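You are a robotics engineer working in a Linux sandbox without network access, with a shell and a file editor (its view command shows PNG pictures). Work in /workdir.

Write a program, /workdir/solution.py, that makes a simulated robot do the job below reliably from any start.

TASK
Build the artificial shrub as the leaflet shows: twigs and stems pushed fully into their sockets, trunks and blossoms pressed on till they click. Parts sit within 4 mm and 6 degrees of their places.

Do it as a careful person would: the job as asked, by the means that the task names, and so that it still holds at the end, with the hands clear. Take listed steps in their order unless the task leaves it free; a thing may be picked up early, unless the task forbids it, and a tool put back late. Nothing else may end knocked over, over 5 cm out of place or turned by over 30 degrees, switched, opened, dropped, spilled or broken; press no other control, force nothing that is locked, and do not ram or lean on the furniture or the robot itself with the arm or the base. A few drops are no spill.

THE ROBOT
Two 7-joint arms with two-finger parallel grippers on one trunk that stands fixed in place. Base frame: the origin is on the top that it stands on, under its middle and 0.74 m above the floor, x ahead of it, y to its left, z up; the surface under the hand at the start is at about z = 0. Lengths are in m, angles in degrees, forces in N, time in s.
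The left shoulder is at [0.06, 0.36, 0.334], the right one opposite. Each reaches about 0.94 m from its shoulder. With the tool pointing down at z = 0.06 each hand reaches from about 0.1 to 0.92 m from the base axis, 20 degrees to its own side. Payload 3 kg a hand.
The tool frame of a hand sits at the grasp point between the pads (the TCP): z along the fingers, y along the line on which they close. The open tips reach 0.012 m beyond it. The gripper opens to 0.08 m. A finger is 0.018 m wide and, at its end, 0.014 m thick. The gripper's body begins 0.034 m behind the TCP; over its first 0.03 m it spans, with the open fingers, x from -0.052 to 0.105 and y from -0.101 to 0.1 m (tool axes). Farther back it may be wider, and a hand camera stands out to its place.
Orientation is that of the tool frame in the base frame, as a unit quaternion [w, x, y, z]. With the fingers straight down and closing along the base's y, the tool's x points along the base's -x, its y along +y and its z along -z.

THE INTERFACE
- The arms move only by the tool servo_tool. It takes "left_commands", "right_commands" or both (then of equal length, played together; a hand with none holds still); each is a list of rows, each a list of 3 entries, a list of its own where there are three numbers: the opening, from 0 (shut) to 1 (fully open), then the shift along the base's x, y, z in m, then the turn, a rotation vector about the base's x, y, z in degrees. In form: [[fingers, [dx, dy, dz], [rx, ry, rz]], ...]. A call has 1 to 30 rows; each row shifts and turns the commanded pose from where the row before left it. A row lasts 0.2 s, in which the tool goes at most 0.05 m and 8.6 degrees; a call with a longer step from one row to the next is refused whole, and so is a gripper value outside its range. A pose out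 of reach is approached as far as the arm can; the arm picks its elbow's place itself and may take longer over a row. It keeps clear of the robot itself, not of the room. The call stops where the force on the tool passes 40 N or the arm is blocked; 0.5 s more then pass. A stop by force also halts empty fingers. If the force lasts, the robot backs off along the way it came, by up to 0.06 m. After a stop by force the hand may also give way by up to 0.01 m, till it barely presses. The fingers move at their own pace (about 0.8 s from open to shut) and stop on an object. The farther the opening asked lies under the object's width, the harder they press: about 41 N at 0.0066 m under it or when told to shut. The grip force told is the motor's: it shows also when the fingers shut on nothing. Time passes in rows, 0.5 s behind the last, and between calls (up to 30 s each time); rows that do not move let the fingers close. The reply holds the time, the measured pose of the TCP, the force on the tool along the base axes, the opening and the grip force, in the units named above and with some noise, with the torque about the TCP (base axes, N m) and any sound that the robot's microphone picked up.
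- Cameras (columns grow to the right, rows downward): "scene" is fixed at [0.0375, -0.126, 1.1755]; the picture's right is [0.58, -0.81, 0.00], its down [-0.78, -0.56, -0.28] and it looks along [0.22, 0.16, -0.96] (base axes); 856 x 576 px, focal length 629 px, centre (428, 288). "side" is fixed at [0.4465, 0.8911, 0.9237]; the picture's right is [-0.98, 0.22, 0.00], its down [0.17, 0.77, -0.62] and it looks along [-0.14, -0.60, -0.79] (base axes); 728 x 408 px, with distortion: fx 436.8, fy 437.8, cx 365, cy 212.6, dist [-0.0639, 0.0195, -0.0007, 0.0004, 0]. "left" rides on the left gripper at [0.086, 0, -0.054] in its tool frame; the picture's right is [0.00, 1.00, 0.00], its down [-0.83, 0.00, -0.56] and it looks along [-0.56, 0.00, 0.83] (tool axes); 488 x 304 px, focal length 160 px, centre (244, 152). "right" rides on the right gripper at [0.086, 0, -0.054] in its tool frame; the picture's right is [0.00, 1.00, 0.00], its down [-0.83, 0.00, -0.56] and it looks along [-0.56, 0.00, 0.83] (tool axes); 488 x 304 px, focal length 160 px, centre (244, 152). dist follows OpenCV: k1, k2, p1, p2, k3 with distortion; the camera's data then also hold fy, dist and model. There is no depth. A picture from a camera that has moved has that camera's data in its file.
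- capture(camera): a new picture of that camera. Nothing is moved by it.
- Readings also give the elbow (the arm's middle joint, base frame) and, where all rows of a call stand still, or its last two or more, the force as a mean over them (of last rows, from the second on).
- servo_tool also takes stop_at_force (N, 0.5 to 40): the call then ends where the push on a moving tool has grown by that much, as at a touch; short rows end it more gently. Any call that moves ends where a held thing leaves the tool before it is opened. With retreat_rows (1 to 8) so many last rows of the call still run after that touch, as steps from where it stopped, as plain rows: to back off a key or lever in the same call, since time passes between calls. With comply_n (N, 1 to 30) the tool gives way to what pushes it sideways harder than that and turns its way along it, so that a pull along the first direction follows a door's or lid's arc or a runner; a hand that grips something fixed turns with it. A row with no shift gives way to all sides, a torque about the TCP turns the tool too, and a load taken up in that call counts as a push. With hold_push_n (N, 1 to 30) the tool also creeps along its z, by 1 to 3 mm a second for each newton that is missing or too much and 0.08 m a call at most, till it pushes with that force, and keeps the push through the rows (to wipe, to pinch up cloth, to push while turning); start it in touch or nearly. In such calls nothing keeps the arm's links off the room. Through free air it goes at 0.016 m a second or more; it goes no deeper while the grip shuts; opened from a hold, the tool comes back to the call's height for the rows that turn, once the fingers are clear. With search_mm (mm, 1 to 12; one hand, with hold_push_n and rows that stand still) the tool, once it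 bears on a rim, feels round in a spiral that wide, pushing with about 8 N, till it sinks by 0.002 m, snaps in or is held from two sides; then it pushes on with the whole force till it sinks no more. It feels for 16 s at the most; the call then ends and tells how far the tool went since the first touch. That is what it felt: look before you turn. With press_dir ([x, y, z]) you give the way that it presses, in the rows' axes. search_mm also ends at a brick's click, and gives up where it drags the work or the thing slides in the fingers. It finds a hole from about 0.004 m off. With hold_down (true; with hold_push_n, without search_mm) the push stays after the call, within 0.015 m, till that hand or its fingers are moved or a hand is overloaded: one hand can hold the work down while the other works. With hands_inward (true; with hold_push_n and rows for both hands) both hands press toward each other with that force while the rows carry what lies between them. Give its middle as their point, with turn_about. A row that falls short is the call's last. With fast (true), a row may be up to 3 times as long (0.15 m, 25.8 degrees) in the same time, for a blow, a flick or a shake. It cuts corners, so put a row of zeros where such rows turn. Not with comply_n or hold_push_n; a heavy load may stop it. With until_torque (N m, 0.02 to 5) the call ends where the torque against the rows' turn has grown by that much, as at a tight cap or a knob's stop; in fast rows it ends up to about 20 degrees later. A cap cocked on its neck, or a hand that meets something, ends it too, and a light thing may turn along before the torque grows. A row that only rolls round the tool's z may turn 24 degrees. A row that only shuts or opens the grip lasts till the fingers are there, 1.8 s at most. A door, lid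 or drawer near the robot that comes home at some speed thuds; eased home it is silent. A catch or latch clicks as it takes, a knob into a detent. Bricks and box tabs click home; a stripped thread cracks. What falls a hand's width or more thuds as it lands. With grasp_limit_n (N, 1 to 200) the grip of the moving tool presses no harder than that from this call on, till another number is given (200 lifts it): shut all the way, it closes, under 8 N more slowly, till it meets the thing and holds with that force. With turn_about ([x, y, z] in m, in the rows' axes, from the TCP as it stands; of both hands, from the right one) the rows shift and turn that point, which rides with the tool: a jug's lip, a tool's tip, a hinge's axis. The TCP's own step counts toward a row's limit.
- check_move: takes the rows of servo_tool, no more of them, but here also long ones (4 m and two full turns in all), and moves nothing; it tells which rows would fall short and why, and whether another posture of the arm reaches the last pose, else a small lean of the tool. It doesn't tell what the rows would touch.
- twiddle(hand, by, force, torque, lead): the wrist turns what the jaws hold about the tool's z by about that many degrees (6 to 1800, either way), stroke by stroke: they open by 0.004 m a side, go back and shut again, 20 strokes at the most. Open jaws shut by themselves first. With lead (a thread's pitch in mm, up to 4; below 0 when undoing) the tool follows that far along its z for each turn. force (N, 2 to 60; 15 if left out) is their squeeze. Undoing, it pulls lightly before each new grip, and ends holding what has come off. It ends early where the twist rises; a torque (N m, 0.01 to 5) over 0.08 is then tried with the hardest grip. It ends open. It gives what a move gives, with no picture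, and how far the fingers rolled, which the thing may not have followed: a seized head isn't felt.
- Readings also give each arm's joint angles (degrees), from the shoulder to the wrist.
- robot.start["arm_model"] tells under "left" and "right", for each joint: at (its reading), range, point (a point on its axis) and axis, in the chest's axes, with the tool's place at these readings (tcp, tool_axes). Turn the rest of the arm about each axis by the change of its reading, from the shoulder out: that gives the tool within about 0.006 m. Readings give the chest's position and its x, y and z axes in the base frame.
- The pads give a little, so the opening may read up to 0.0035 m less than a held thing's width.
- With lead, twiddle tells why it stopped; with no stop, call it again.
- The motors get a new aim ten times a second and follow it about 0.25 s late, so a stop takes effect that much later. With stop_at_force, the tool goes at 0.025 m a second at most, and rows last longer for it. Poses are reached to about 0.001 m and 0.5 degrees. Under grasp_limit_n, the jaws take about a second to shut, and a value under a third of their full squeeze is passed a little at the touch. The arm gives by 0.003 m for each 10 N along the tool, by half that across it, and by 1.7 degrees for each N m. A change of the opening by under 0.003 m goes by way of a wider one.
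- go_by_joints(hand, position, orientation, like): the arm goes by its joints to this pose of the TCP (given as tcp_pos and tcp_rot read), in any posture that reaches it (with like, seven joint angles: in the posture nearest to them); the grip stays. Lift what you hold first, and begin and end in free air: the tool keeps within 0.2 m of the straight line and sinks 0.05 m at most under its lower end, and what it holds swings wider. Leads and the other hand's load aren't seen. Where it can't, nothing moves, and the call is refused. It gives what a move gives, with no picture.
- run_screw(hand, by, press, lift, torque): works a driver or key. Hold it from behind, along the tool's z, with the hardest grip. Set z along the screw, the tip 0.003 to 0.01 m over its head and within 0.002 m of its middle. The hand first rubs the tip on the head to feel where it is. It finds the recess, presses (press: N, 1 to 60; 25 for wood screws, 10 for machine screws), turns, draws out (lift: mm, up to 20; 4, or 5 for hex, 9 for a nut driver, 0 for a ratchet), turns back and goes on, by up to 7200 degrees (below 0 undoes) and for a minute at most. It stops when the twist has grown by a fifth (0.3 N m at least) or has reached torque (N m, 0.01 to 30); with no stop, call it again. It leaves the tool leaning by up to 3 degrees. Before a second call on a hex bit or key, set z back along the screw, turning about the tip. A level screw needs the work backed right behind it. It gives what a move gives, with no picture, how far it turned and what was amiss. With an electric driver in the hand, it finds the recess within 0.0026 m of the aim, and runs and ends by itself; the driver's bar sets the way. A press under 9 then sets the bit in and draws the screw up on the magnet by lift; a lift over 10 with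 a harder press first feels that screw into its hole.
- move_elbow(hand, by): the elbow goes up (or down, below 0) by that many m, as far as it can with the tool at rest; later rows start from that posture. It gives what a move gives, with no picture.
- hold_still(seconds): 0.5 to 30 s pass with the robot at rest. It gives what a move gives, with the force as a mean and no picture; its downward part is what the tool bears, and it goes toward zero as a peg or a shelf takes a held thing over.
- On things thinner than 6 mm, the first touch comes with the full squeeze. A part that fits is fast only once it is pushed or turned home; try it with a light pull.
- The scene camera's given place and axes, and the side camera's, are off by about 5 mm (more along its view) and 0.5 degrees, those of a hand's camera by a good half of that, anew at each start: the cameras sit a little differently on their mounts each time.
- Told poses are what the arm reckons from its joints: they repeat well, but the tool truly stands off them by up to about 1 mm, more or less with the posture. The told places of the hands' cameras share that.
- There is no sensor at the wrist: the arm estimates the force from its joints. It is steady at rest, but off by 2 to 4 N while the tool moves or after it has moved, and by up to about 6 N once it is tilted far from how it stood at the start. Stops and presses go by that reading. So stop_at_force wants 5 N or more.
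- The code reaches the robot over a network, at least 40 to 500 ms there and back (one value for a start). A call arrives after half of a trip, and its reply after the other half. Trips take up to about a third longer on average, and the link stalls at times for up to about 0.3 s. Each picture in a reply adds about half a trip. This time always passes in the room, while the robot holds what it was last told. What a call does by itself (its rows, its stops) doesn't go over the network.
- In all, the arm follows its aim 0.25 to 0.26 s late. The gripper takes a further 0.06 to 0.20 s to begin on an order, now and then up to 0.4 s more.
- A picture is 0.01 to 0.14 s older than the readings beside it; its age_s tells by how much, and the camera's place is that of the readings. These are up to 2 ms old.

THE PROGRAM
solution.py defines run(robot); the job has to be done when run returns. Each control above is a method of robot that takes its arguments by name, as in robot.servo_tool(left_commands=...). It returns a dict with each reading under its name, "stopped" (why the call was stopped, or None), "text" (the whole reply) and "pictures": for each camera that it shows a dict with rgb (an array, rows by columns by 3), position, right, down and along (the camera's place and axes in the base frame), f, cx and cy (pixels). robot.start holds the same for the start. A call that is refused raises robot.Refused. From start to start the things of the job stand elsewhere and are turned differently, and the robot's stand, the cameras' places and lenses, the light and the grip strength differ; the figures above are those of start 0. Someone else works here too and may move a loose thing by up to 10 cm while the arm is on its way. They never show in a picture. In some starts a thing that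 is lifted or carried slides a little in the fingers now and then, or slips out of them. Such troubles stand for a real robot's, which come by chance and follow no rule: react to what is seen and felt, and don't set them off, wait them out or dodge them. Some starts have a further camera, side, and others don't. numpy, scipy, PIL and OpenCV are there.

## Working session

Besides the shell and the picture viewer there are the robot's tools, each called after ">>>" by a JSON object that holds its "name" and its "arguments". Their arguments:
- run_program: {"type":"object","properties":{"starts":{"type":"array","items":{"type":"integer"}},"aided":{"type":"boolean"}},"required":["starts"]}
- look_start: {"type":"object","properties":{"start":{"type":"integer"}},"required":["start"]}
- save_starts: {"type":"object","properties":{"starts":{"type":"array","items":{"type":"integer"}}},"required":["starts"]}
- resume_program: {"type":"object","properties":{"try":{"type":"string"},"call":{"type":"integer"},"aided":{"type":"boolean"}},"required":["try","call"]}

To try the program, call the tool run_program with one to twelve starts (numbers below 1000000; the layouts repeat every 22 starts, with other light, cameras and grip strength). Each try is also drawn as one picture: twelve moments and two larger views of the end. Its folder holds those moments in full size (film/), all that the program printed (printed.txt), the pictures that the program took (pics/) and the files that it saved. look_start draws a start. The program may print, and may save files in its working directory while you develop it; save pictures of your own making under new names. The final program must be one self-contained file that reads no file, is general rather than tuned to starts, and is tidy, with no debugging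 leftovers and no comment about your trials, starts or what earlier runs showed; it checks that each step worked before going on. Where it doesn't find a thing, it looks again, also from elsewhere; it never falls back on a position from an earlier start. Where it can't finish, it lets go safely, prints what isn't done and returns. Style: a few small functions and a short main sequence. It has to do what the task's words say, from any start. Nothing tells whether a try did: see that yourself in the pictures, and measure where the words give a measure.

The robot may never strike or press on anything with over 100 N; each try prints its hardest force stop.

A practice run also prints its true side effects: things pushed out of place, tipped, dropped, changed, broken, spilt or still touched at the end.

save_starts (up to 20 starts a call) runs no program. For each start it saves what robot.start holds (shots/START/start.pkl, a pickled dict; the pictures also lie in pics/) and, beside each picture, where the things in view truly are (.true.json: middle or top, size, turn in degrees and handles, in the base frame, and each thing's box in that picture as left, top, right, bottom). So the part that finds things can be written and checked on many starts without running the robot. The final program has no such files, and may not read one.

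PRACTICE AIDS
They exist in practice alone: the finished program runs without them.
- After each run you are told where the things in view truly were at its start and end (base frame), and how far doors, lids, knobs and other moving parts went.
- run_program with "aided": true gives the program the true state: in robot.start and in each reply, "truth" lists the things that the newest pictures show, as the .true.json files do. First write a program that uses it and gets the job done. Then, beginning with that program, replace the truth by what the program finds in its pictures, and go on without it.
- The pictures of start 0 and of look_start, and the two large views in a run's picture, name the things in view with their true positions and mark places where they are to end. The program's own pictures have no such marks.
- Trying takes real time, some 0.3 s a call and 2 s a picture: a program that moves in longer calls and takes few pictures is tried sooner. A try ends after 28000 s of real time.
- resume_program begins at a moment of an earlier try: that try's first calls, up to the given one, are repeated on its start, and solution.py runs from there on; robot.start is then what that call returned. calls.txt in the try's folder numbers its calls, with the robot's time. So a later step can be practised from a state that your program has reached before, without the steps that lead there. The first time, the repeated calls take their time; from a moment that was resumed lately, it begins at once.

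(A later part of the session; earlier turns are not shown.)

```bash
cd /workdir && cat src/8_job*
```

```text
# ---------------------------------------------------------------- handling

SQUEEZE = {'ring': 15, 'blossom': 20}
CLICK_FORCE = {'lower': 22, 'upper': 22, 'blossom': 8}
TOUCH_FORCE = 4.5
# Offsets at which a joint is tried: in mm toward the hand's camera and across, and a turn in degrees.
PROBES = ((0, 0, 0), (1.2, 0, 0), (-1.2, 0, 0), (0, 1.1, 0), (0, -1.1, 0), (0.6, 0, 2.5), (-0.6, 0, -2.5), (2.4, 0, 0),
          (-2.4, 0, 0), (1.4, 1.6, 0), (-1.4, -1.6, 0), (1.4, -1.6, 0), (-1.4, 1.6, 0))
# How far, in mm and degrees, each thing may be off its place on the shrub, and a part off its place in the fingers.
LEEWAY = {'planter': ((1, 1, 0.01), (0.01, 0.01, 0.2)), 'lower': (0.15, 0.15), 'upper': (0.15, 0.15), 'stem': (0.3, 3)}
IN_HAND = (0.2, 0.2, 0.2), (0.5, 1, 1)
# How a part may have slid in the fingers, in the tool frame.
SLIDES = ([turn(Y, degrees) for degrees in (12, -12, 25, -25, 40, -40)]
          + [shift(x, 0, z) for x, z in ((0, 0.007), (0, 0.014), (0, -0.007), (0.007, 0), (-0.007, 0))])


def look_at_loose(cell, views, thing):
    if settle(views, thing, cell.things, spread=((2, 2, 0.3), (0.5, 0.5, 3)) if thing.stands() else (1.5, 2)) < FAINT:
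        raise Trouble(f'the {thing.kind} is not where it was')
    check(cell, thing, 'loose')  #dbg


def look_at_load(cell, arm, may_hide=False):
    """A view of the load, which may have slid in the fingers or out of them."""
    view, thing = cell.snap(arm), arm.load
    before, thing.local, arm.grip.local = thing.local, arm.held(), np.eye(4)
    guesses = [slide @ thing.local for slide in SLIDES] + [thing.local @ shift(z=z) for z in (0.007, 0.013)] + spins_of(thing)[:4]
    if arm.width < 0.003 or settle([view], thing, cell.things, guesses, (2, 3), enough=0.38) < PLAIN:
        thing.local = before
        if arm.width < 0.003 or not may_hide:
            raise Trouble(f'the {thing.kind} is not in the fingers as it was')
    slid = twist_of(thing.local @ inverse(before))
    log('  in hand', (slid * ([1000] * 3 + [57] * 3)).round(1))  #dbg
    check(cell, thing, 'held')  #dbg
    if np.linalg.norm(slid[:3]) < 0.002 and np.linalg.norm(slid[3:]) < 0.06:
        thing.local = before
    return view


def look_at_seated(cell, arm, thing):
    share = settle([cell.snap(arm)], thing, cell.things, spins_of(thing) * (thing.kind in LEAFY), SEATED)
    log('  seated %.2f' % share, (twist_of(inverse(thing.home) @ thing.local) * ([1000] * 3 + [57] * 3)).round(1))  #dbg
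    check(cell, thing, 'seated')  #dbg
    if share < FAINT or not thing.is_home():
        thing.local = thing.home
        raise Trouble(f'the {thing.kind} is not seen in its seat')


def pick_up(cell, pick):
    """Take a part from where it stands, or from the other hand."""
    _, thing, arm, grasp, posture, _ = pick
    other = cell.other(arm)
    log('PICK', thing.kind, thing.at()[:3, 3].round(3), arm.name, 'tilt %.0f' % np.degrees(np.arctan2(-grasp.pose[2, 0], -grasp.pose[2, 2])), 'h %.0f' % (1000 * grasp.pose[2, 3]), 'cost %.1f' % pick.cost, pick.seat and pick.seat.at()[:3, 2].round(1))  #dbg
    cell.park(other)
    arm.set_fingers(grasp.width + EXTRA_OPENING)
    thing.tried.append((arm, grasp))
    arm.travel(posture, cell.obstacles(arm))
    views = [cell.snap(arm)]
    look_at_loose(cell, views, thing)
    arm.glide(backed(thing.at() @ grasp.pose, 0.04))
    arm.glide(thing.at() @ grasp.pose, 0.012)
    look_at_loose(cell, views + [cell.snap(arm)], thing)
    arm.set_fingers(0, grasp_limit_n=SQUEEZE.get(thing.kind, 40))
    log('  width', arm.width, 'F', arm.force)  #dbg
    if not grasp.width / 2 < arm.width < grasp.width + 0.005:
        raise Trouble(f'the fingers did not close on the {thing.kind} as they should')
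    lifted, held = way_up(thing) @ arm.at(), inverse(arm.at()) @ thing.at()
    thing.local = shift(y=-(held @ grasp.pose)[1, 3]) @ held
    thing.parent, thing.sunk, arm.load, arm.grip.local = arm.grip, 0, thing, np.eye(4)
    if other.load:
        let_go(other)
        cell.park(other)
    else:
        arm.glide(lifted, 0.008)
        arm.glide(backed(lifted, APPROACH), 0.02)
    look_at_load(cell, arm, may_hide=not pick.seat)


def let_go(arm):
    """Open the fingers and draw the hand back."""
    if arm.load and arm.load.parent is arm.grip:
        arm.load.loosen()
    arm.load = None
    arm.set_fingers(arm.width + EXTRA_OPENING)
    arm.glide(backed(arm.at(), APPROACH), 0.015)


def measure(cell, views, arm, seat):
    """Find where the load and its seat are."""
    hosts = [frame for frame, _ in seat.parent.chain()]
    free = {arm.grip: IN_HAND, **{host: LEEWAY[host.kind] for host in hosts}}
    share = fit(views, [arm.load] + hosts, cell.things, free, (4, 3, 2, 2))
    offset = inverse(seat.at()) @ arm.load.at()  #dbg
    log('  measured %.2f' % share, (offset[:3, 3] * 1000).round(1), 'tilt %.1f' % angle(offset[:3, 2], Z), 'grip', (twist_of(arm.grip.local) * ([1000] * 3 + [57] * 3)).round(1))  #dbg
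    check(cell, arm.load, 'measured', views, seat.parent)  #dbg
    if share < PLAIN:
        raise Trouble(f'the {arm.load.kind} and its seat are not seen well')


def height_over(seat, thing):
    return (inverse(seat.at()) @ thing.at())[2, 3]


def press_home(arm, seat):
    """Push the load along its seat's axis, step by step. Tells whether it went all the way, and clicked if it should."""
    kind, inward, force_before = arm.load.kind, -seat.at()[:3, 2], arm.force
    depth, told = JOINTS[kind].depth, height_over(seat, arm.load) - arm.lag() @ inward
    for goal in [depth - 0.001, depth - 0.003, depth - 0.005, *np.arange(0.003, -0.012, -0.0015)]:
        clicked = 'snap' in arm.servo(inward * (told - goal), rows=int((told - goal) / 0.0025) + 1)['text']
        force = max((force_before - arm.force) @ inward, STIFFNESS * arm.lag() @ inward)
        told, height = goal, height_over(seat, arm.load)
        log('    push to %.1f F %.1f lag %.1f' % (height * 1000, (force_before - arm.force) @ inward, 1000 * arm.lag() @ inward))  #dbg
        if clicked or force > (CLICK_FORCE.get(kind, TOUCH_FORCE) if height < 0.004 else TOUCH_FORCE) or height < -0.004:
            break
    log('  ended at %.1f' % (height * 1000), 'F %.1f' % force, clicked)  #dbg
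    return clicked if kind in CLICK_FORCE else abs(height) < 0.004 and force > TOUCH_FORCE


def put_in(cell, arm, seat):
    """Bring the load to its seat, line it up by sight, and push it home; feel round for the hole if it is missed."""
    thing, depth, obstacles = arm.load, JOINTS[arm.load.kind].depth, cell.obstacles(arm)
    plan = place_plan(arm, thing.kind, seat, Grasp(inverse(arm.held()), arm.width, 0), obstacles, MARGIN - 0.003)
    if not plan:
        raise Trouble(f'the {thing.kind} cannot be brought to its seat as it is held')

    def line_up(gap, probe=(0, 0, 0)):
        pose = seat.at() @ turn(Z, plan.tag + probe[2]) @ shift(z=depth + gap)
        toward_camera = np.degrees(np.arctan2(*carry(inverse(pose), arm.camera.at()[:3, 3])[1::-1]))
        arm.glide(pose @ shift(*carry(turn(Z, toward_camera), (*probe[:2], 0)) / 1000) @ inverse(arm.held()), 0.012)

    arm.travel(plan.posture, obstacles)
    views = [look_at_load(cell, arm)]
    if settle(views, cell.planter(), cell.things, spread=SLIDING, enough=0) < PLAIN:
        raise Trouble('the planter is not where it was')
    for gap in (0.012, 0.004):
        measure(cell, views, arm, seat)
        line_up(gap)
        views.append(cell.snap(arm))
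    for probe in PROBES:
        measure(cell, views, arm, seat)
        line_up(0.003, probe)
        if press_home(arm, seat):
            thing.mount(seat, plan.tag)
            let_go(arm)
            return look_at_seated(cell, arm, thing)
        arm.glide(shift(*seat.at()[:3, 2] * (depth + 0.005 - height_over(seat, thing))) @ arm.at(), 0.004)
        views = [look_at_load(cell, arm)]
    line_up(RUN_UP)
    raise Trouble(f'the {thing.kind} does not go home')


def set_aside(cell, arm, suits=lambda thing: True):
    """Set the load down on a free spot of the table, one that suits if there is any."""
    thing, plans = arm.load, list(itertools.islice(aside_plans(cell, arm), 12))
    if not plans:
        raise Trouble(f'there is no place to set the {thing.kind} down')
    plan = next((plan for plan in plans if suits(Thing(thing.kind, plan.tag @ arm.held()))), plans[0])
    log('ASIDE', thing.kind, (plan.tag @ arm.held())[:3, 2:].T.round(3).tolist(), len(plans))  #dbg
    arm.travel(plan.posture, cell.obstacles(arm))
    arm.glide(shift(z=RUN_UP - 0.005) @ plan.tag)
    arm.servo((plan.tag[2, 3] - 0.001 - arm.pose[2, 3]) * Z, rows=12, stop_at_force=8)
    thing.tried, thing.moves = [], thing.moves + 1
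    let_go(arm)
    look_at_loose(cell, [cell.snap(arm)], thing)


def hand_over(cell, giver):
    """Pass the load to the other hand, which takes it by its top. Returns that hand's arm."""
    thing, taker = giver.load, cell.other(giver)
    for plan in offer_plans(cell, giver)[:5]:
        giver.travel(plan.posture, cell.obstacles(giver))
        look_at_load(cell, giver, may_hide=True)
        if pick := easiest_pick(cell, thing, BY_TOP[:2], [taker]):
            pick_up(cell, pick)
            return taker
    raise Trouble(f'the {thing.kind} cannot be passed to the other hand')


def move_on(cell, thing, suits=lambda thing: True, waiting=()):
    """Take a loose part, after any that are in its way, and stand it on a free spot. Tells whether it could be got at.

    A part that has to change hands on the way goes straight to its seat if it is its turn.
    """
    while not (pick := any_pick(cell, thing)):
        neighbour = in_the_way(cell, thing)
        if not neighbour or neighbour in waiting or not move_on(cell, neighbour, waiting=(*waiting, thing)):
            return False
        waiting = (*waiting, neighbour)
    pick_up(cell, pick)
    by_foot = pick.grasp.pose[2, 3] < HANDLES['top'][thing.kind][0][0] - 0.01
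    arm = hand_over(cell, pick.arm) if by_foot else pick.arm
    if by_foot and thing.kind == still_to_do(cell)[0] and (seat := seat_for(cell, arm)):
        put_in(cell, arm, seat)
    else:
        set_aside(cell, arm, suits)
    return True


# ---------------------------------------------------------------- the job

SETBACKS = 16


def make_way(cell, wanted):
    """Give a part that cannot be taken straight to its seat a better place, or else one that stands by the planter."""
    def suits(moved):
        return moved.kind != wanted[0].kind or choose(cell, [moved], BY_TOP[:2])

    near = cell.parts_near(cell.planter(), 0.2) * any(easiest_pick(cell, thing, BY_TOP) is not None for thing in wanted)
    for thing in sorted(dict.fromkeys(wanted + near), key=lambda thing: thing.moves):
        if thing.moves < 5 and move_on(cell, thing, suits):
            return
    for thing in wanted:
        thing.tried = []
    raise Trouble(f'no {wanted[0].kind} can be got at')


def add_part(cell, kind):
    """Put the next part of this kind on the shrub, or do what has to come before that."""
    if kind == 'twig' and not cell.cleared:
        for thing in cell.parts_near(cell.planter(), 0.32):
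            if is_hemmed_in(cell, thing):
                move_on(cell, thing)
        cell.cleared = True
    parts = cell.loose(kind)
    if not parts:
        raise Trouble(f'no loose {kind} is to be seen')
    pick = choose(cell, parts)
    if not pick:
        return make_way(cell, parts)
    pick_up(cell, pick)
    put_in(cell, pick.arm, pick.seat)


def empty_hands(cell):
    """Set down what the hands still hold, and open fingers that have closed on something else."""
    for arm in sorted(cell.arms, key=lambda arm: bool(arm.load)):
        if arm.load:
            arm.set_fingers(0, stop_at_force=40)
        if arm.load and arm.width > 0.003:
            cell.park(cell.other(arm))
            set_aside(cell, arm)
        elif arm.load:
            cell.things.remove(arm.load)
            arm.load = None
            arm.set_fingers(EXTRA_OPENING)
        elif not arm.opening:
            let_go(arm)


def still_to_do(cell):
    """The kinds of the parts that the shrub lacks, in the leaflet's order."""
    return [ghost.kind for ghost in yet_to_come(cell.things)] if cell.things else list(PARTS)


def build(cell):
    """Go through the leaflet's steps. Look over everything before that, after it, and after each setback."""
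    for setbacks in range(SETBACKS):
        try:
            empty_hands(cell)
            cell.survey()
            if not still_to_do(cell):
                return
            if setbacks < 2 and (missing := cell.missing([*PARTS, 'leaflet'])):
                raise Trouble(f'no {missing[0]} is to be seen')
            for _ in range(30):
                if still_to_do(cell):
                    checkpoint(cell)  #dbg
                    add_part(cell, still_to_do(cell)[0])
        except Trouble as trouble:
            print(f'Setback: {trouble}.')


def stand_clear(cell):
    try:
        empty_hands(cell)
        for arm in sorted(cell.arms, key=lambda arm: arm.pose[2, 3]):
            cell.park(arm)
    except Trouble as trouble:
        print(f'The hands stay where they are: {trouble}.')
        for arm in cell.arms:
            arm.set_fingers(arm.width + EXTRA_OPENING, stop_at_force=40)


def run(robot):
    cell = Cell(robot)  #final
    cell = restore(robot)  #dbg
    build(cell)
    stand_clear(cell)
    print(f'Not put on: {", ".join(still_to_do(cell))}.' if still_to_do(cell) else 'The shrub is built.')
```

```bash
cd /workdir && cat src/1_* src/2_* src/3_*
```

```text
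"""Builds the artificial shrub: moss ring, lower trunk, twigs, upper trunk, stems, blossoms.

Poses are 4 x 4 matrices in the base frame; lengths are in m and angles in degrees.
"""
import functools
import itertools
from collections import namedtuple

import cv2
import numpy as np
from scipy.spatial import ConvexHull, cKDTree
from scipy.spatial.transform import Rotation

X, Y, Z = np.eye(3)
CIRCLE = np.array([(np.cos(a), np.sin(a)) for a in np.radians(np.arange(0, 360, 30))])
RANDOM = np.random.default_rng(0)


class Trouble(Exception):
    """A step did not work."""


class NoWay(Trouble):
    """An arm found no way to a place."""


# ---------------------------------------------------------------- geometry

def unit(v):
    return np.asarray(v, float) / np.linalg.norm(v)


def shift(x=0.0, y=0.0, z=0.0):
    pose = np.eye(4)
    pose[:3, 3] = x, y, z
    return pose


def turn(axis, degrees):
    pose = np.eye(4)
    pose[:3, :3] = Rotation.from_rotvec(np.radians(degrees) * np.asarray(axis, float)).as_matrix()
    return pose


def inverse(pose):
    return np.linalg.inv(pose)


def carry(pose, points):
    """Points given in the frame of the pose, expressed in the outer frame."""
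    return np.asarray(points) @ pose[:3, :3].T + pose[:3, 3]


def rotation_between(a, b):
    """Rotation vector, in degrees, that turns pose a into pose b."""
    return np.degrees(Rotation.from_matrix(b[:3, :3] @ a[:3, :3].T).as_rotvec())


def twist_of(pose):
    return np.r_[pose[:3, 3], Rotation.from_matrix(pose[:3, :3]).as_rotvec()]


def angle(u, v):
    return np.degrees(np.arccos(np.clip(unit(u) @ unit(v), -1, 1)))


def thin_out(points, spacing):
    return points[np.unique(np.round(points / spacing).astype(int), axis=0, return_index=True)[1]]


class Frame:
    """A pose that rides on a parent frame. If it has a home, a fit keeps it near that."""

    def __init__(self, local, parent=None, home=None):
        self.local, self.parent, self.home = local, parent, home

    def at(self, view=None):
        """The pose in the base frame: now, or when the view was taken."""
        return self.parent.at(view) @ self.local if self.parent else self.local

    def chain(self, view=None):
        """This frame and those that it rides on, each with its pose."""
        return [(self, self.at(view))] + (self.parent.chain(view) if self.parent else [])


def play(parent=None):
    """A frame for a small unknown offset."""
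    return Frame(np.eye(4), parent, np.eye(4))


def tube(z0, r0, z1, r1, pose=np.eye(4), sides=16):
    """Corners of a cone or cylinder along z, from sizes in mm."""
    a = np.linspace(0, 2 * np.pi, sides, endpoint=False)
    rims = [np.c_[r * np.cos(a), r * np.sin(a), np.full(sides, z)] for z, r in ((z0, r0), (z1, r1))]
    return carry(pose, np.vstack(rims) / 1000)


def hoop(section, count):
    """Convex pieces of a ring with this section of (radius, height) corners in mm."""
    corners = np.insert(np.array(section) / 1000, 1, 0, axis=1)
    return [np.vstack([carry(turn(Z, 360 * k / count), corners) for k in (i, i + 1)]) for i in range(count)]


def box(xs, ys, zs):
    """Corners of a box, from sizes in mm."""
    return np.array(list(itertools.product(xs, ys, zs))) / 1000


def lathe(colour, *profile):
    """Pieces of a round body with this profile of (height, radius) corners in mm."""
    return [(colour, tube(*low, *high)) for low, high in zip(profile, profile[1:]) if high[0] > low[0]]


def leaves(heading, foot, radius, height, width, bend):
    """A pair of leaves that grow from the axis at the foot's height to a tip at the radius and height, in mm."""
    along = np.array([radius - 2, 0, height - foot])
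    outline = [[2, side * w * width / 2, foot] + t * along + unit(np.cross(along, Y)) * bend * 4 * t * (1 - t)
               for t, w in ((0, 0.1), (0.2, 0.7), (0.45, 1), (0.7, 0.75), (1, 0.02)) for side in (-1, 1)]
    return [('green', carry(turn(Z, heading + half), np.array(outline) / 1000)) for half in (0, 180)]


def fill(corners, spacing):
    """Points throughout a convex piece."""
    for _ in range(2 if len(corners) <= 8 else 1):
        steps = np.linspace(0, 1, int(np.linalg.norm(np.ptp(corners, axis=0)) / spacing) + 2)[:, None, None, None]
        seeds = corners[::len(corners) // 64 + 1]
        corners = thin_out((seeds[:, None] * steps + seeds[None] * (1 - steps)).reshape(-1, 3), spacing)
    return corners


# ---------------------------------------------------------------- the parts
# Each part's frame has its origin at the lower end and z along its axis.

def branch(heading, lean, radius, height):
    """Frame at the mouth of a socket, with z pointing out of it."""
    return turn(Z, heading) @ shift(radius, 0, height) @ turn(Y, lean)


def sockets(mouths):
    return [piece for mouth in mouths for piece in
            (('brown', tube(-35, 6.7, 0, 7.85, mouth)), ('black', tube(0, 4.3, 0.05, 4.3, mouth)))]


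TWIG_MOUTHS = [branch(h, 62, 0.0349, 0.0546) for h in (0, 180)] + [branch(h, 52, 0.0309, 0.088) for h in (90, 270)]
STEM_MOUTHS = [branch(h, 48, 0.0294, 0.0504) for h in (0, 180)] + [shift(z=0.0797)]
PAGE = shift(y=-0.0965) @ turn(X, -29.5)
FIGURES = [(x, 9, (102, 152)) for x in (-152, -50, 51)] + [(-100, 12, (18, 80)), (102, 5, (20, 80)),
                                                          (102, 32, (44, 54)), (43, 38, (90, 96))]
SLOT = box((-6.7, 6.7), (-4.3, 4.3), (80,))
SHAFT = (0, 3.8), (21.6, 3.8), (21.6, 5.9), (45.4, 5.8), (52, 2.7)

PARTS = 'ring', 'lower', 'twig', 'upper', 'stem', 'blossom'
KEYED, SQUAT, LEAFY = ('lower', 'upper'), ('ring', 'blossom'), ('twig', 'stem')
SHAPES = {
    'planter': [('grey', tube(0, 55, 66, 67, sides=32)), ('brown', tube(68.5, 61, 68.6, 61, sides=32)),
                ('yellow', tube(68.6, 11.9, 80, 11.9)), ('black', SLOT)]
    + [('grey', piece) for piece in hoop([(61, 68.6), (61, 70), (66.8, 70), (66.8, 66)], 32)],
    'ring': [('green', piece) for piece in hoop([(15.5, 0), (15.5, 13.6), (26.9, 13.6), (29, 8.5), (28, 0)], 16)],
    'lower': [('grey', box((-6.5, 6.5), (-4, 4), (0, 22))), ('black', box((-6.9, 6.9), (-4.4, 4.4), (106,)))]
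    + lathe('brown', (22, 11.9), (31, 10.4), (81, 9.6), (86, 11.4), (106, 11.3)) + sockets(TWIG_MOUTHS),
    'upper': [('grey', box((-6.6, 6.6), (-4.1, 4.1), (0, 16))), ('black', tube(0, 4.3, 0.05, 4.3, STEM_MOUTHS[2]))]
    + lathe('brown', (16, 10.3), (22, 9.1), (55, 7.8), (79.7, 7.6)) + sockets(STEM_MOUTHS[:2]),
    'twig': lathe('brown', *SHAFT, (112, 2.7)) + leaves(0, 54, 38.7, 77.2, 24.3, 4.9)
    + leaves(90, 65.8, 39.5, 98, 27.6, 5.5) + leaves(0, 81.4, 37.6, 119.3, 28.7, 5.9)
    + leaves(90, 95.2, 32.2, 135.4, 27.6, 5.7) + leaves(0, 107.6, 17.5, 153.3, 25.4, 5.4),
    'stem': lathe('green', *SHAFT, (73.8, 2.7), (77.4, 5.5), (79.3, 5.5)) + lathe('grey', (79.3, 3), (88.5, 3))
    + leaves(0, 52.9, 36, 62.5, 20.1, 3.7) + leaves(90, 59.6, 34.8, 65.7, 19.1, 3.5),
    'blossom': lathe('green', (0, 11.5), (14.6, 11)) + lathe('pink', (14, 18), (17.2, 22.7), (24.1, 16.2))
    + lathe('yellow', (26.2, 4.2), (28, 2.7)),
    'twig block': [('wood', box((x, x + 40), (-25, 25), (0, 26))) for x in range(-160, 160, 40)],
    'stem block': [('wood', box((x, x + 46), (-25, 25), (0, 26))) for x in range(-115, 115, 46)],
    'trunk block': [('wood', box((x, x + 34), (-35, 35), (0, 30))) for x in range(-85, 85, 34)],
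    'leaflet': [('grey', carry(PAGE, box((x, x + 35), (0,), (z, z + 38)))) for x in range(-210, 210, 35) for z in range(0, 304, 38)]
    + [('ink', carry(PAGE, box((x - w, x + w), (0,), zs))) for x, w, zs in FIGURES],
}
CLOUDS = {kind: thin_out(np.vstack([fill(c, 0.003) for _, c in shape]), 0.003) for kind, shape in SHAPES.items()}
# Parts that are easily knocked over are given more room.
PADDED = {kind: thin_out(np.vstack([CLOUDS[kind] + 0.005 * way for way in (X, Y, Z, -X, -Y)]), 0.003) for kind in KEYED + LEAFY}
CORNERS = {kind: np.vstack([corners for _, corners in shape]) for kind, shape in SHAPES.items()}
ENDS = {kind: np.cumsum([len(corners) for _, corners in shape]) for kind, shape in SHAPES.items()}
Joint = namedtuple('Joint', 'host seats depth')
# For each part: what it goes into or onto, its seats there, and over how long a way it is engaged.
JOINTS = {'ring': Joint('planter', [shift(z=0.0668)], 0.0135),
          'lower': Joint('planter', [shift(z=0.0584)], 0.022),
          'twig': Joint('lower', [mouth @ shift(z=-0.0191) for mouth in TWIG_MOUTHS], 0.0202),
          'upper': Joint('lower', [shift(z=0.09)], 0.016),
          'stem': Joint('upper', [mouth @ shift(z=-0.0191) for mouth in STEM_MOUTHS], 0.0202),
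          'blossom': Joint('stem', [shift(z=0.0803)], 0.009)}


class Thing(Frame):
    def __init__(self, kind, local, parent=None):
        super().__init__(local, parent)
        self.kind, self.sunk, self.seat, self.tried, self.moves = kind, 0.0, None, [], 0

    def cloud(self, padded=False):
        return carry(self.at(), (PADDED if padded and self.kind in PADDED and not self.parent else CLOUDS)[self.kind])

    def middle(self):
        return carry(self.at(), CLOUDS[self.kind].mean(0))

    def mount(self, seat, spin):
        """Note that the part is in this seat."""
        self.seat, self.parent = seat, seat.parent
        self.local = self.home = seat.local @ turn(Z, spin)
        self.sunk = 0 if self.kind in SQUAT else JOINTS[self.kind].depth + 0.002

    def loosen(self):
        """Note that the part is neither held nor seated."""
        self.local, self.parent, self.seat, self.home = self.at(), None, None, None

    def is_home(self):
        offset = inverse(self.home) @ self.local
        return np.linalg.norm(offset[:3, 3]) < 0.0035 and angle(offset[:3, 2], Z) < 7

    def stands(self):
        """Whether it stands upright on the table. If so, its pose is made exactly so."""
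        if self.parent or abs(self.local[2, 3]) > 0.005 or angle(self.local[:3, 2], Z) > (12 if self.kind in SQUAT else 5):
            return False
        middle = carry(self.local, CLOUDS[self.kind].mean(0)[2] * Z)
        self.local = shift(*middle[:2]) @ turn(Z, np.degrees(np.arctan2(*self.local[1::-1, 0])))
        return True

    def with_riders(self, things):
        """This thing and all that is built on it."""
        return [thing for thing in things if thing is self or self in dict(thing.chain())]


def open_seats(things, kind):
    """The empty seats for a kind of part, on the planter and on what is built already."""
    hosts = [thing for thing in things if thing.kind == JOINTS[kind].host and (thing.seat or thing.kind == 'planter')]
    return [Frame(seat, host) for host in hosts for seat in JOINTS[kind].seats
            if not any(thing.seat and thing.parent is host and thing.seat.local is seat for thing in things)]


def yet_to_come(things):
    """Stand-ins for the parts that the shrub still lacks."""
    ghosts = []
    for kind in PARTS:
        for seat in open_seats(things + ghosts, kind):
            ghosts.append(Thing(kind, None))
            ghosts[-1].mount(seat, 0)
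    return ghosts

# ---------------------------------------------------------------- the arms

DOWN = turn(Y, 180)
LEAST_WRIST_BEND = 6
STIFFNESS = 3000
BERTH = 0.029
LEVERS = np.radians([0.65, 0.65, 0.5, 0.55, 0.35, 0.35, 0.12])
Plan = namedtuple('Plan', 'cost posture tag')
UPPER_ARM, FOREARM, WRIST_TO_TCP = np.array([[0.0825, 0, 0.316], [-0.0825, 0, 0.384], [-0.088, 0, 0.207]])
POLE = np.vstack([np.linspace((-0.015, 0, 0.08, 0.025), (-0.17, 0, 0.8, 0.025), 24), (-0.15, 0, 0.88, 0.12),
                  np.linspace((-0.12, 0, 0.087, 0.03), (0.052, 0, 0.087, 0.03), 9), (0, 0, 0.02, 0.055), (0, 0, 0.05, 0.045)])


def about(axis, radians):
    """Rotation matrices about one axis."""
    (x, y, z), radians = axis, radians[:, None, None]
    cross = np.array([(0, -z, y), (z, 0, -x), (-y, x, 0)])
    return np.eye(3) + np.sin(radians) * cross + (1 - np.cos(radians)) * (cross @ cross)


def camera_pose(picture):
    pose = shift(*picture['position'])
    pose[:3, :3] = Rotation.from_matrix(np.transpose([picture[k] for k in ('right', 'down', 'along')])).as_matrix()
    return pose


def hand_balls(width):
    """The hand as balls (x, y, z, radius) in the tool frame."""
    balls = [(x, y, -0.046, 0.013) for x in (-0.008, 0.008) for y in np.linspace(-0.09, 0.09, 11)]
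    balls += [(0, y, -0.063, 0.026) for y in np.linspace(-0.078, 0.078, 7)]
    balls += [(0, y, -0.088, 0.03) for y in np.linspace(-0.075, 0.075, 7)]
    balls += [(-0.038, 0, -0.056, 0.019), (-0.038, 0, -0.072, 0.019), (0.093, 0, -0.065, 0.019),
              (0.066, 0, -0.076, 0.009), (0.048, 0, -0.083, 0.009), (0, 0.07, -0.125, 0.03), (0, -0.07, -0.125, 0.03)]
    balls += [(0, 0, z, 0.048) for z in (-0.14, -0.175, -0.21, -0.25)]
    for side in (-1, 1):
        balls += [(x, side * (width / 2 + 0.007), z, 0.0072) for x in (-0.003, 0.003) for z in (0.0055, -0.004)]
        balls += [(0, side * (width / 2 + 0.013), -0.016, 0.011), (0, side * (width / 2 + 0.017), -0.027, 0.012)]
    return np.array(balls)


@functools.cache
def part_balls(kind):
    points = thin_out(CLOUDS[kind], 0.01)
    return np.c_[points, np.full(len(points), 0.002)]


def gap_between(a, b):
    """Least gap between two sets of balls; the first may be a stack of sets."""
    distance = np.sqrt(np.maximum((a[..., :3] ** 2).sum(-1)[..., None] + (b[..., :3] ** 2).sum(-1)[..., None, :]
                                  - 2 * a[..., :3] @ np.swapaxes(b[..., :3], -1, -2), 0))
    return (distance - a[..., 3, None] - b[..., None, :, 3]).min((-1, -2))


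class Obstacles:
    """What a hand has to keep clear of: the table, the room round it, points on things, and the rest of the robot.

    The berth round the robot is a little wider than the robot itself asks for, so some of it may be dared.
    """

    def __init__(self, points, balls, floor, dared):
        self.tree = cKDTree(points, compact_nodes=False, balanced_tree=False)
        self.balls, self.floor, self.dared = balls, floor, dared

    def gap(self, balls):
        x, y, z, radius = np.moveaxis(balls, -1, 0)
        things = self.tree.query(balls[..., :3], eps=0.05, distance_upper_bound=0.1)[0] - 0.001
        room = np.maximum(np.minimum(0.45 - abs(x - 0.3), 0.9 - abs(y)), z - 0.3)
        return (np.minimum(np.minimum(things, room), z - self.floor + 0.002) - radius).min(-1)


class Arm:
    def __init__(self, robot, name):
        self.robot, self.name = robot, name
        model = robot.start['arm_model'][name]
        self.low, self.high = np.array(model['range'], float).T
        self.low[5] = LEAST_WRIST_BEND
        self.shoulder = np.add(robot.start['chest position'], model['point'][0])
        self.mirror = np.sign(model['axis'][0][2])
        self.signs = np.where(np.arange(7) % 2, 1, self.mirror)
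        self.opening, self.load, self.grey, self.slack = 1.0, None, None, play()
        self.grip = play(self)
        self.read(robot.start)
        self.aim = self.pose
        self.camera = Frame(inverse(self.pose) @ camera_pose(robot.start['pictures'][name]), self)
< truncated lines 329-332 >
...lf.slack)
        return pose @ slack.local

    def chain(self, view=None):
        return [(view.tools[self][1] if view else self.slack, self.at(view))]

    def read(self, reply):
        self.pose = shift(*reply[self.name + '_tcp_pos'])
        self.pose[:3, :3] = Rotation.from_quat(np.roll(reply[self.name + '_tcp_rot'], -1)).as_matrix()
        self.joints = np.array(reply[self.name + '_joint angles'])
        self.width = reply[self.name + '_grip_width']
        self.force = np.array(reply[self.name + '_contact_force'])
        return reply

    def postures(self, pose):
        """All joint angles that reach the pose, on a grid of the last joint."""
        a7 = np.radians(np.arange(self.low[6] + 2, self.high[6], 4)) * self.mirror
        r6 = pose[:3, :3] @ about(Z, -a7)
        wrist = pose[:3, 3] - r6 @ WRIST_TO_TCP - self.shoulder
        l1, l2 = np.linalg.norm(UPPER_ARM), np.linalg.norm(FOREARM)
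        with np.errstate(invalid='ignore', divide='ignore'):
            a4 = (np.arccos(((wrist ** 2).sum(1) - l1 ** 2 - l2 ** 2) / (2 * l1 * l2))
                  + np.arcsin(UPPER_ARM[0] / l1) - np.arcsin(FOREARM[0] / l2))
            ux = UPPER_ARM[0] * np.cos(a4) - UPPER_ARM[2] * np.sin(a4) + FOREARM[0]
            uz = UPPER_ARM[0] * np.sin(a4) + UPPER_ARM[2] * np.cos(a4) + FOREARM[2]
            v = np.einsum('nji,nj->ni', r6, wrist)
            a5 = np.arcsin(-v[:, 1] / ux)
        found = np.flatnonzero(np.isfinite(a5))
        if not len(found):
            return np.empty((0, 7))
        a5 = np.r_[a5[found], np.pi - a5[found]]
        a4, a7, r6, ux, uz, v = (value[np.r_[found, found]] for value in (a4, a7, r6, ux, uz, v))
        a6 = np.arctan2(ux * np.cos(a5), uz) - np.arctan2(v[:, 0], v[:, 2])
        r3 = r6 @ about(Y, -a6) @ about(Z, -a5) @ about(Y, -a4)
        a1, a2 = np.arctan2(r3[:, 1, 2], r3[:, 0, 2]), np.arccos(np.clip(r3[:, 2, 2], -1, 1))
        a3 = np.arctan2(r3[:, 2, 1], -r3[:, 2, 0])
        q = np.vstack([np.c_[a1, a2, a3, a4, a5, a6, a7], np.c_[a1 + np.pi, -a2, a3 + np.pi, a4, a5, a6, a7]])
        middle = (self.low + self.high) / 2
        q = (np.degrees(q) * self.signs - middle + 180) % 360 - 180 + middle
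        return q[self.leeway(q) > 3]

    def leeway(self, q):
        return np.minimum(q - self.low, self.high - q).min(-1)

    def body(self, q):
        """For each row of joint angles: the tool's pose, and balls for the column, upper arm and forearm."""
        a = np.radians(np.atleast_2d(q)) * self.signs
        r2 = about(Z, a[:, 0]) @ about(Y, a[:, 1])
        r3 = r2 @ about(Z, a[:, 2])
        r4 = r3 @ about(Y, a[:, 3])
        r5 = r4 @ about(Z, a[:, 4])
        r6 = r5 @ about(Y, a[:, 5])
        shoulder = np.tile(self.shoulder, (len(a), 1))
        elbow = shoulder + r3 @ UPPER_ARM
        wrist = elbow + r4 @ FOREARM
        tool = np.tile(np.eye(4), (len(a), 1, 1))
        tool[:, :3, :3], tool[:, :3, 3] = r6 @ about(Z, a[:, 6]), wrist + r6 @ WRIST_TO_TCP

        def balls(origin, axes, *rows):
            rows = np.array(rows) * (1, self.mirror, 1, 1)
            return np.dstack([origin[:, None] + rows[:, :3] @ np.swapaxes(axes, 1, 2), np.tile(rows[:, 3], (len(a), 1))])

        column = balls(shoulder, np.tile(np.eye(3), (len(a), 1, 1)), (-0.068, 0.008, -0.3, 0.082),
                       (0.007, 0.006, -0.282, 0.073), (0.005, 0.006, -0.228, 0.075), (0, 0, -0.173, 0.06))
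        turret = balls(shoulder, about(Z, a[:, 0]), (0, -0.012, -0.112, 0.06), (0, -0.005, -0.055, 0.066),
                       (0, -0.073, 0, 0.055), (0, 0.073, 0, 0.055), (0, 0, 0, 0.06))
        upper = np.hstack([balls(shoulder, r2, (0, 0.03, 0.07, 0.056), (0, 0, 0.13, 0.06), (0, 0, 0.19, 0.06)),
                           balls(elbow, r3, (-0.06, 0, -0.07, 0.062), (0, -0.055, 0, 0.06), (0, 0.055, 0, 0.06),
                                 (0, 0, 0, 0.06))])
        fore = np.hstack([balls(wrist, r5, (0, 0, -0.3, 0.064), (0, 0, -0.24, 0.062), (0, 0.03, -0.19, 0.055),
                                (0, 0.07, -0.14, 0.04), (0, 0.08, -0.1, 0.04), (0, 0.08, -0.05, 0.042),
                                (0, 0.073, 0, 0.052), (0, -0.006, -0.004, 0.058)),
                          balls(wrist, r6, (-0.045, 0, 0, 0.052))])
        return tool, np.hstack([column, turret]), upper, fore

    def held(self):
        """The load's pose in the tool frame."""
        return self.grip.local @ self.load.local

    def own_balls(self):
        """The hand and its load as balls in the tool frame."""
        hand = hand_balls(self.width)
        return np.vstack([hand, placed(self.held(), part_balls(self.load.kind))]) if self.load else hand

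    def all_balls(self, joints, berth=0.0):
        """The arm and the hand as balls, those of the arm larger by the berth."""
        tool, *links = self.body(joints)
        balls = np.hstack([*links, placed(tool, hand_balls(self.width))])[0]
        balls[balls[:, 3] >= 0.04, 3] += berth
        return balls

    def gaps(self, q, balls, obstacles):
        """For each row of joint angles: the gaps from the balls on the tool and from the links to things, and to the robot.

        Gaps to the robot itself have their margins taken off already, and so count tenfold.
        """
        tool, column, upper, fore = self.body(q)
        hand = placed(tool, balls)
        own = np.min([gap_between(np.hstack([upper, fore, hand]), obstacles.balls) - 0.004,
                      gap_between(hand, np.hstack([column, upper])) - BERTH, gap_between(fore[:, 2:], column) - BERTH,
                      gap_between(hand[:, balls[:, 2] > -0.12], fore[:, :6]) + 0.02], axis=0) + obstacles.dared
        return np.c_[obstacles.gap(hand), obstacles.gap(np.hstack([upper[:, 3:], fore])) - 0.012, 10 * own]

    def plan(self, poses, balls, obstacles, margin, tag=None):
        """The best way through poses that follow each other closely, or None."""
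        room = obstacles.gap(placed(np.array(poses), balls)).min()
        if room > margin and len(poses) > 1:
            room = min(room, obstacles.gap(placed(np.linspace(poses[:-1], poses[1:], 5)[1:-1], balls)).min())
        q = self.postures(poses[0]) if room > margin else ()
        if not len(q):
            return None
        cost = np.abs(q - self.joints).mean(1) / 200 - self.body(q)[2][:, -1, 2] + 60 * max(0.012 - room, 0)
        chain = [q]
        for pose in poses[1:]:
            options = self.postures(pose)
            if not len(options):
                return None
            distance = np.abs(q[:, None] - options).max(-1)
            q = options[distance.argmin(1)]
            cost += np.where(distance.min(1) > 30, np.inf, distance.min(1) / 100)
            chain.append(q)
        chain = np.array(chain)
        cost += np.maximum(20 - self.leeway(chain).min(0), 0) ** 2 / 200
        best = [i for i in np.argsort(cost)[:48:3] if np.isfinite(cost[i])]
        for some in filter(None, (best[:2], best[2:])):
            gaps = self.gaps(chain[:, some].reshape(-1, 7), balls, obstacles).reshape(len(poses), -1, 3).min((0, 2))
            costs = cost[some] + 20 * np.maximum(min(room, 0.03) - gaps, 0) + np.where(gaps > margin, 0, np.inf)
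            if np.isfinite(costs.min()):
                return Plan(costs.min(), chain[0, some[costs.argmin()]], tag)
        return None

    def stray(self, q):
        """A random posture near this one: either with any joints turned, or with the tool raised and hardly turned."""
        if RANDOM.random() < 0.5:
            return RANDOM.normal(q, RANDOM.choice((8, 20, 50)))
        here, *nudged = self.body(np.vstack([q, q + np.eye(7)]))[0]
        slopes = np.transpose([np.r_[(pose - here)[:3, 3], rotation_between(here, pose) / 300] for pose in nudged])
        way = RANDOM.normal((0, 0, 0.05, 0, 0, 0), 0.02)
        return q + slopes.T @ np.linalg.solve(slopes @ slopes.T + 1e-7 * np.eye(6), way)

    def route(self, goal, obstacles, effort):
        """Joint waypoints to the goal, by growing a tree from each end and shortening what they find."""
        balls, ends = self.own_balls(), np.array([self.joints, goal])
        end_gaps = self.gaps(ends, balls, obstacles) - 0.002

        def advance(a, b):
            """The farthest point on the line from a to b that is reached with the margin."""
            q = np.linspace(a, b, int(joint_distance(a, b) / 0.015) + 2)
            needed = np.minimum((end_gaps + 5 * margin * joint_distance(q[:, None], ends)[..., None]).min(1), margin)
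            for i in range(1, len(q), 8):
                blocked = (self.gaps(q[i:i + 8], balls, obstacles) < needed[i:i + 8]).any(1)
                if blocked.any():
                    return q[i + blocked.argmax() - 1]
            return b

        trees = [[[ends[0]]], [[ends[1]]]]
        aim = ends[0]
        for step in range(effort):
            margin, paths = max(0.03 - step / 10000, 0.008), []
            for tree in trees[::1 if step % 2 else -1]:
                paths.append(tree[joint_distance(np.array([path[-1] for path in tree]), aim).argmin()])
                aim, wanted = advance(paths[-1][-1], aim), aim
                if joint_distance(aim, paths[-1][-1]) > 0:
                    tree.append(paths[-1] + [aim])
            if aim is wanted:
                way = paths[0] + [aim] + paths[1][::-1]
                log('  route', step) if step > 60 else 0  #dbg
                return shorten(way if step % 2 else way[::-1], lambda a, b: advance(a, b) is b)[1:]
            tree = trees[step % 2]
            aim = np.clip(self.stray(tree[RANDOM.integers(len(tree))][-1]), self.low + 4, self.high - 4)
        raise NoWay(f'there is no free way for the {self.name} arm')

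    def travel(self, goal, obstacles, effort=5000):
        """Go by the joints to a posture, round the obstacles."""
        for _ in range(8):
            if all(self.follow(q, obstacles) for q in self.route(goal, obstacles, effort)):
                return
            if np.abs(self.body(goal)[0][0] - self.pose).max() < 0.015:
                return
        raise NoWay(f'the {self.name} arm did not get to its place')

    def follow(self, goal, obstacles):
        """Hop along the line to a posture, in shorter hops near things. Tells whether the arm kept to the line."""
        path = np.linspace(self.joints, goal, int(np.abs(goal - self.joints).max() / 5) + 2)
        tools, _, _, forearms = self.body(path)
        room = obstacles.gap(placed(tools, self.own_balls()))
        at = 0
        while at < len(path) - 1:
            end = at + 1
            while end + 1 < len(path) and is_direct(tools[at:end + 2, :3, 3]) and 5 * (end - at) < 20 + 1200 * room[at:end + 2].min():
                end += 1
            while not self.hop(tools[end], path[end]):
                if end == at + 1:
                    self.move(tools[end], 0.04)
                    break
                end = (at + end + 1) // 2
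            at = end
            if np.abs(self.body(self.joints)[3] - forearms[at]).max() > 0.03:
                log('off', self.name, path[at].round(), self.joints.round())  #dbg
                return False
        return True

    def hop(self, pose, like):
        """Go by the joints to a pose, in a posture like this one. Tells whether the robot agreed to."""
        try:
            reply = self.robot.go_by_joints(hand=self.name, position=pose[:3, 3].tolist(), like=like.tolist(),
                                            orientation=np.roll(Rotation.from_matrix(pose[:3, :3]).as_quat(), 1).tolist())
        except self.robot.Refused:
            log('refused', self.joints, like.round())  #dbg
            return False
        self.slack, self.aim = play(), pose
        self.take_in(reply)
        return True

    def take_in(self, reply, may_stop=False):
        self.read(reply)
        if reply['stopped']:
            self.aim = self.pose
            if not may_stop:
                raise Trouble(f'the {self.name} arm was stopped')
        return reply

    def servo(self, way, spin=0 * Z, rows=1, **options):
        """Shift and turn the commanded pose, in equal rows."""
        steps = np.diff(np.round(np.linspace(0 * Z, way, rows + 1), 4), axis=0)
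        spins = np.diff(np.round(np.linspace(0 * Z, spin, rows + 1), 1), axis=0)
        commands = [[self.opening, step.tolist(), spin.tolist()] for step, spin in zip(steps, spins)]
        place = self.aim[:3, 3] + steps.sum(0)
        self.aim = turn(spins.sum(0), 1) @ self.aim
        self.aim[:3, 3] = place
        return self.take_in(self.robot.servo_tool(**{self.name + '_commands': commands}, **options), 'stop_at_force' in options)

    def move(self, pose, step):
        """Move the tool straight through free air to a told pose. Returns by how much it missed."""
        way, spin = pose[:3, 3] - self.aim[:3, 3], rotation_between(self.aim, pose)
        self.servo(way, spin, int(min(max(np.linalg.norm(way) / step, np.linalg.norm(spin) / 6) + 1, 30)))
        miss = max(np.linalg.norm(self.lag()), np.linalg.norm(rotation_between(self.aim, self.pose)) / 600)
        if miss > 0.0012:
            log('    miss', (self.lag() * 1000).round(1), rotation_between(self.aim, self.pose).round(1))  #dbg
            self.aim = self.pose
        return miss

    def glide(self, pose, step=0.03):
        """Move the tool straight through free air, and make sure that it got there."""
        pose = pose @ inverse(self.slack.local)
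        if self.move(pose, step) > 0.0012 and self.move(pose, step) > 0.004:
            raise Trouble(f'the {self.name} arm fell short')

    def lag(self):
        """How far the tool is held back from where it was told to go."""
        return self.aim[:3, 3] - self.pose[:3, 3]

    def set_fingers(self, width, **options):
        self.opening = float(np.clip(width / 0.08, 0, 1))
        self.servo(0 * Z, **options)


def cheapest(options):
    return min(filter(None, options), key=lambda option: option.cost, default=None)


def joint_distance(a, b):
    return np.linalg.norm((a - b) * LEVERS, axis=-1)


def is_direct(path):
    """Whether a hop may take this path of the tool."""
    strays = np.linalg.norm(path - np.linspace(path[0], path[-1], len(path)), axis=1).max()
    return strays < 0.1 and path[:, 2].min() > min(path[0, 2], path[-1, 2]) - 0.03


def placed(poses, balls):
    """The balls of a frame at its pose, or at each of its poses."""
    centres = balls[:, :3] @ np.swapaxes(poses[..., :3, :3], -1, -2) + poses[..., None, :3, 3]
    return np.concatenate([centres, 0 * centres[..., :1] + balls[:, 3:]], -1)


def shorten(way, free):
    for _ in range(2):
        dense = [q for a, b in zip(way, way[1:]) for q in (a, (a + b) / 2)] + [way[-1]]
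        way, at = [dense[0]], 0
        while at < len(dense) - 1:
            at = next(i for i in range(len(dense) - 1, at, -1) if i == at + 1 or free(dense[at], dense[i]))
            way.append(dense[at])
        way.reverse()
    return way
```

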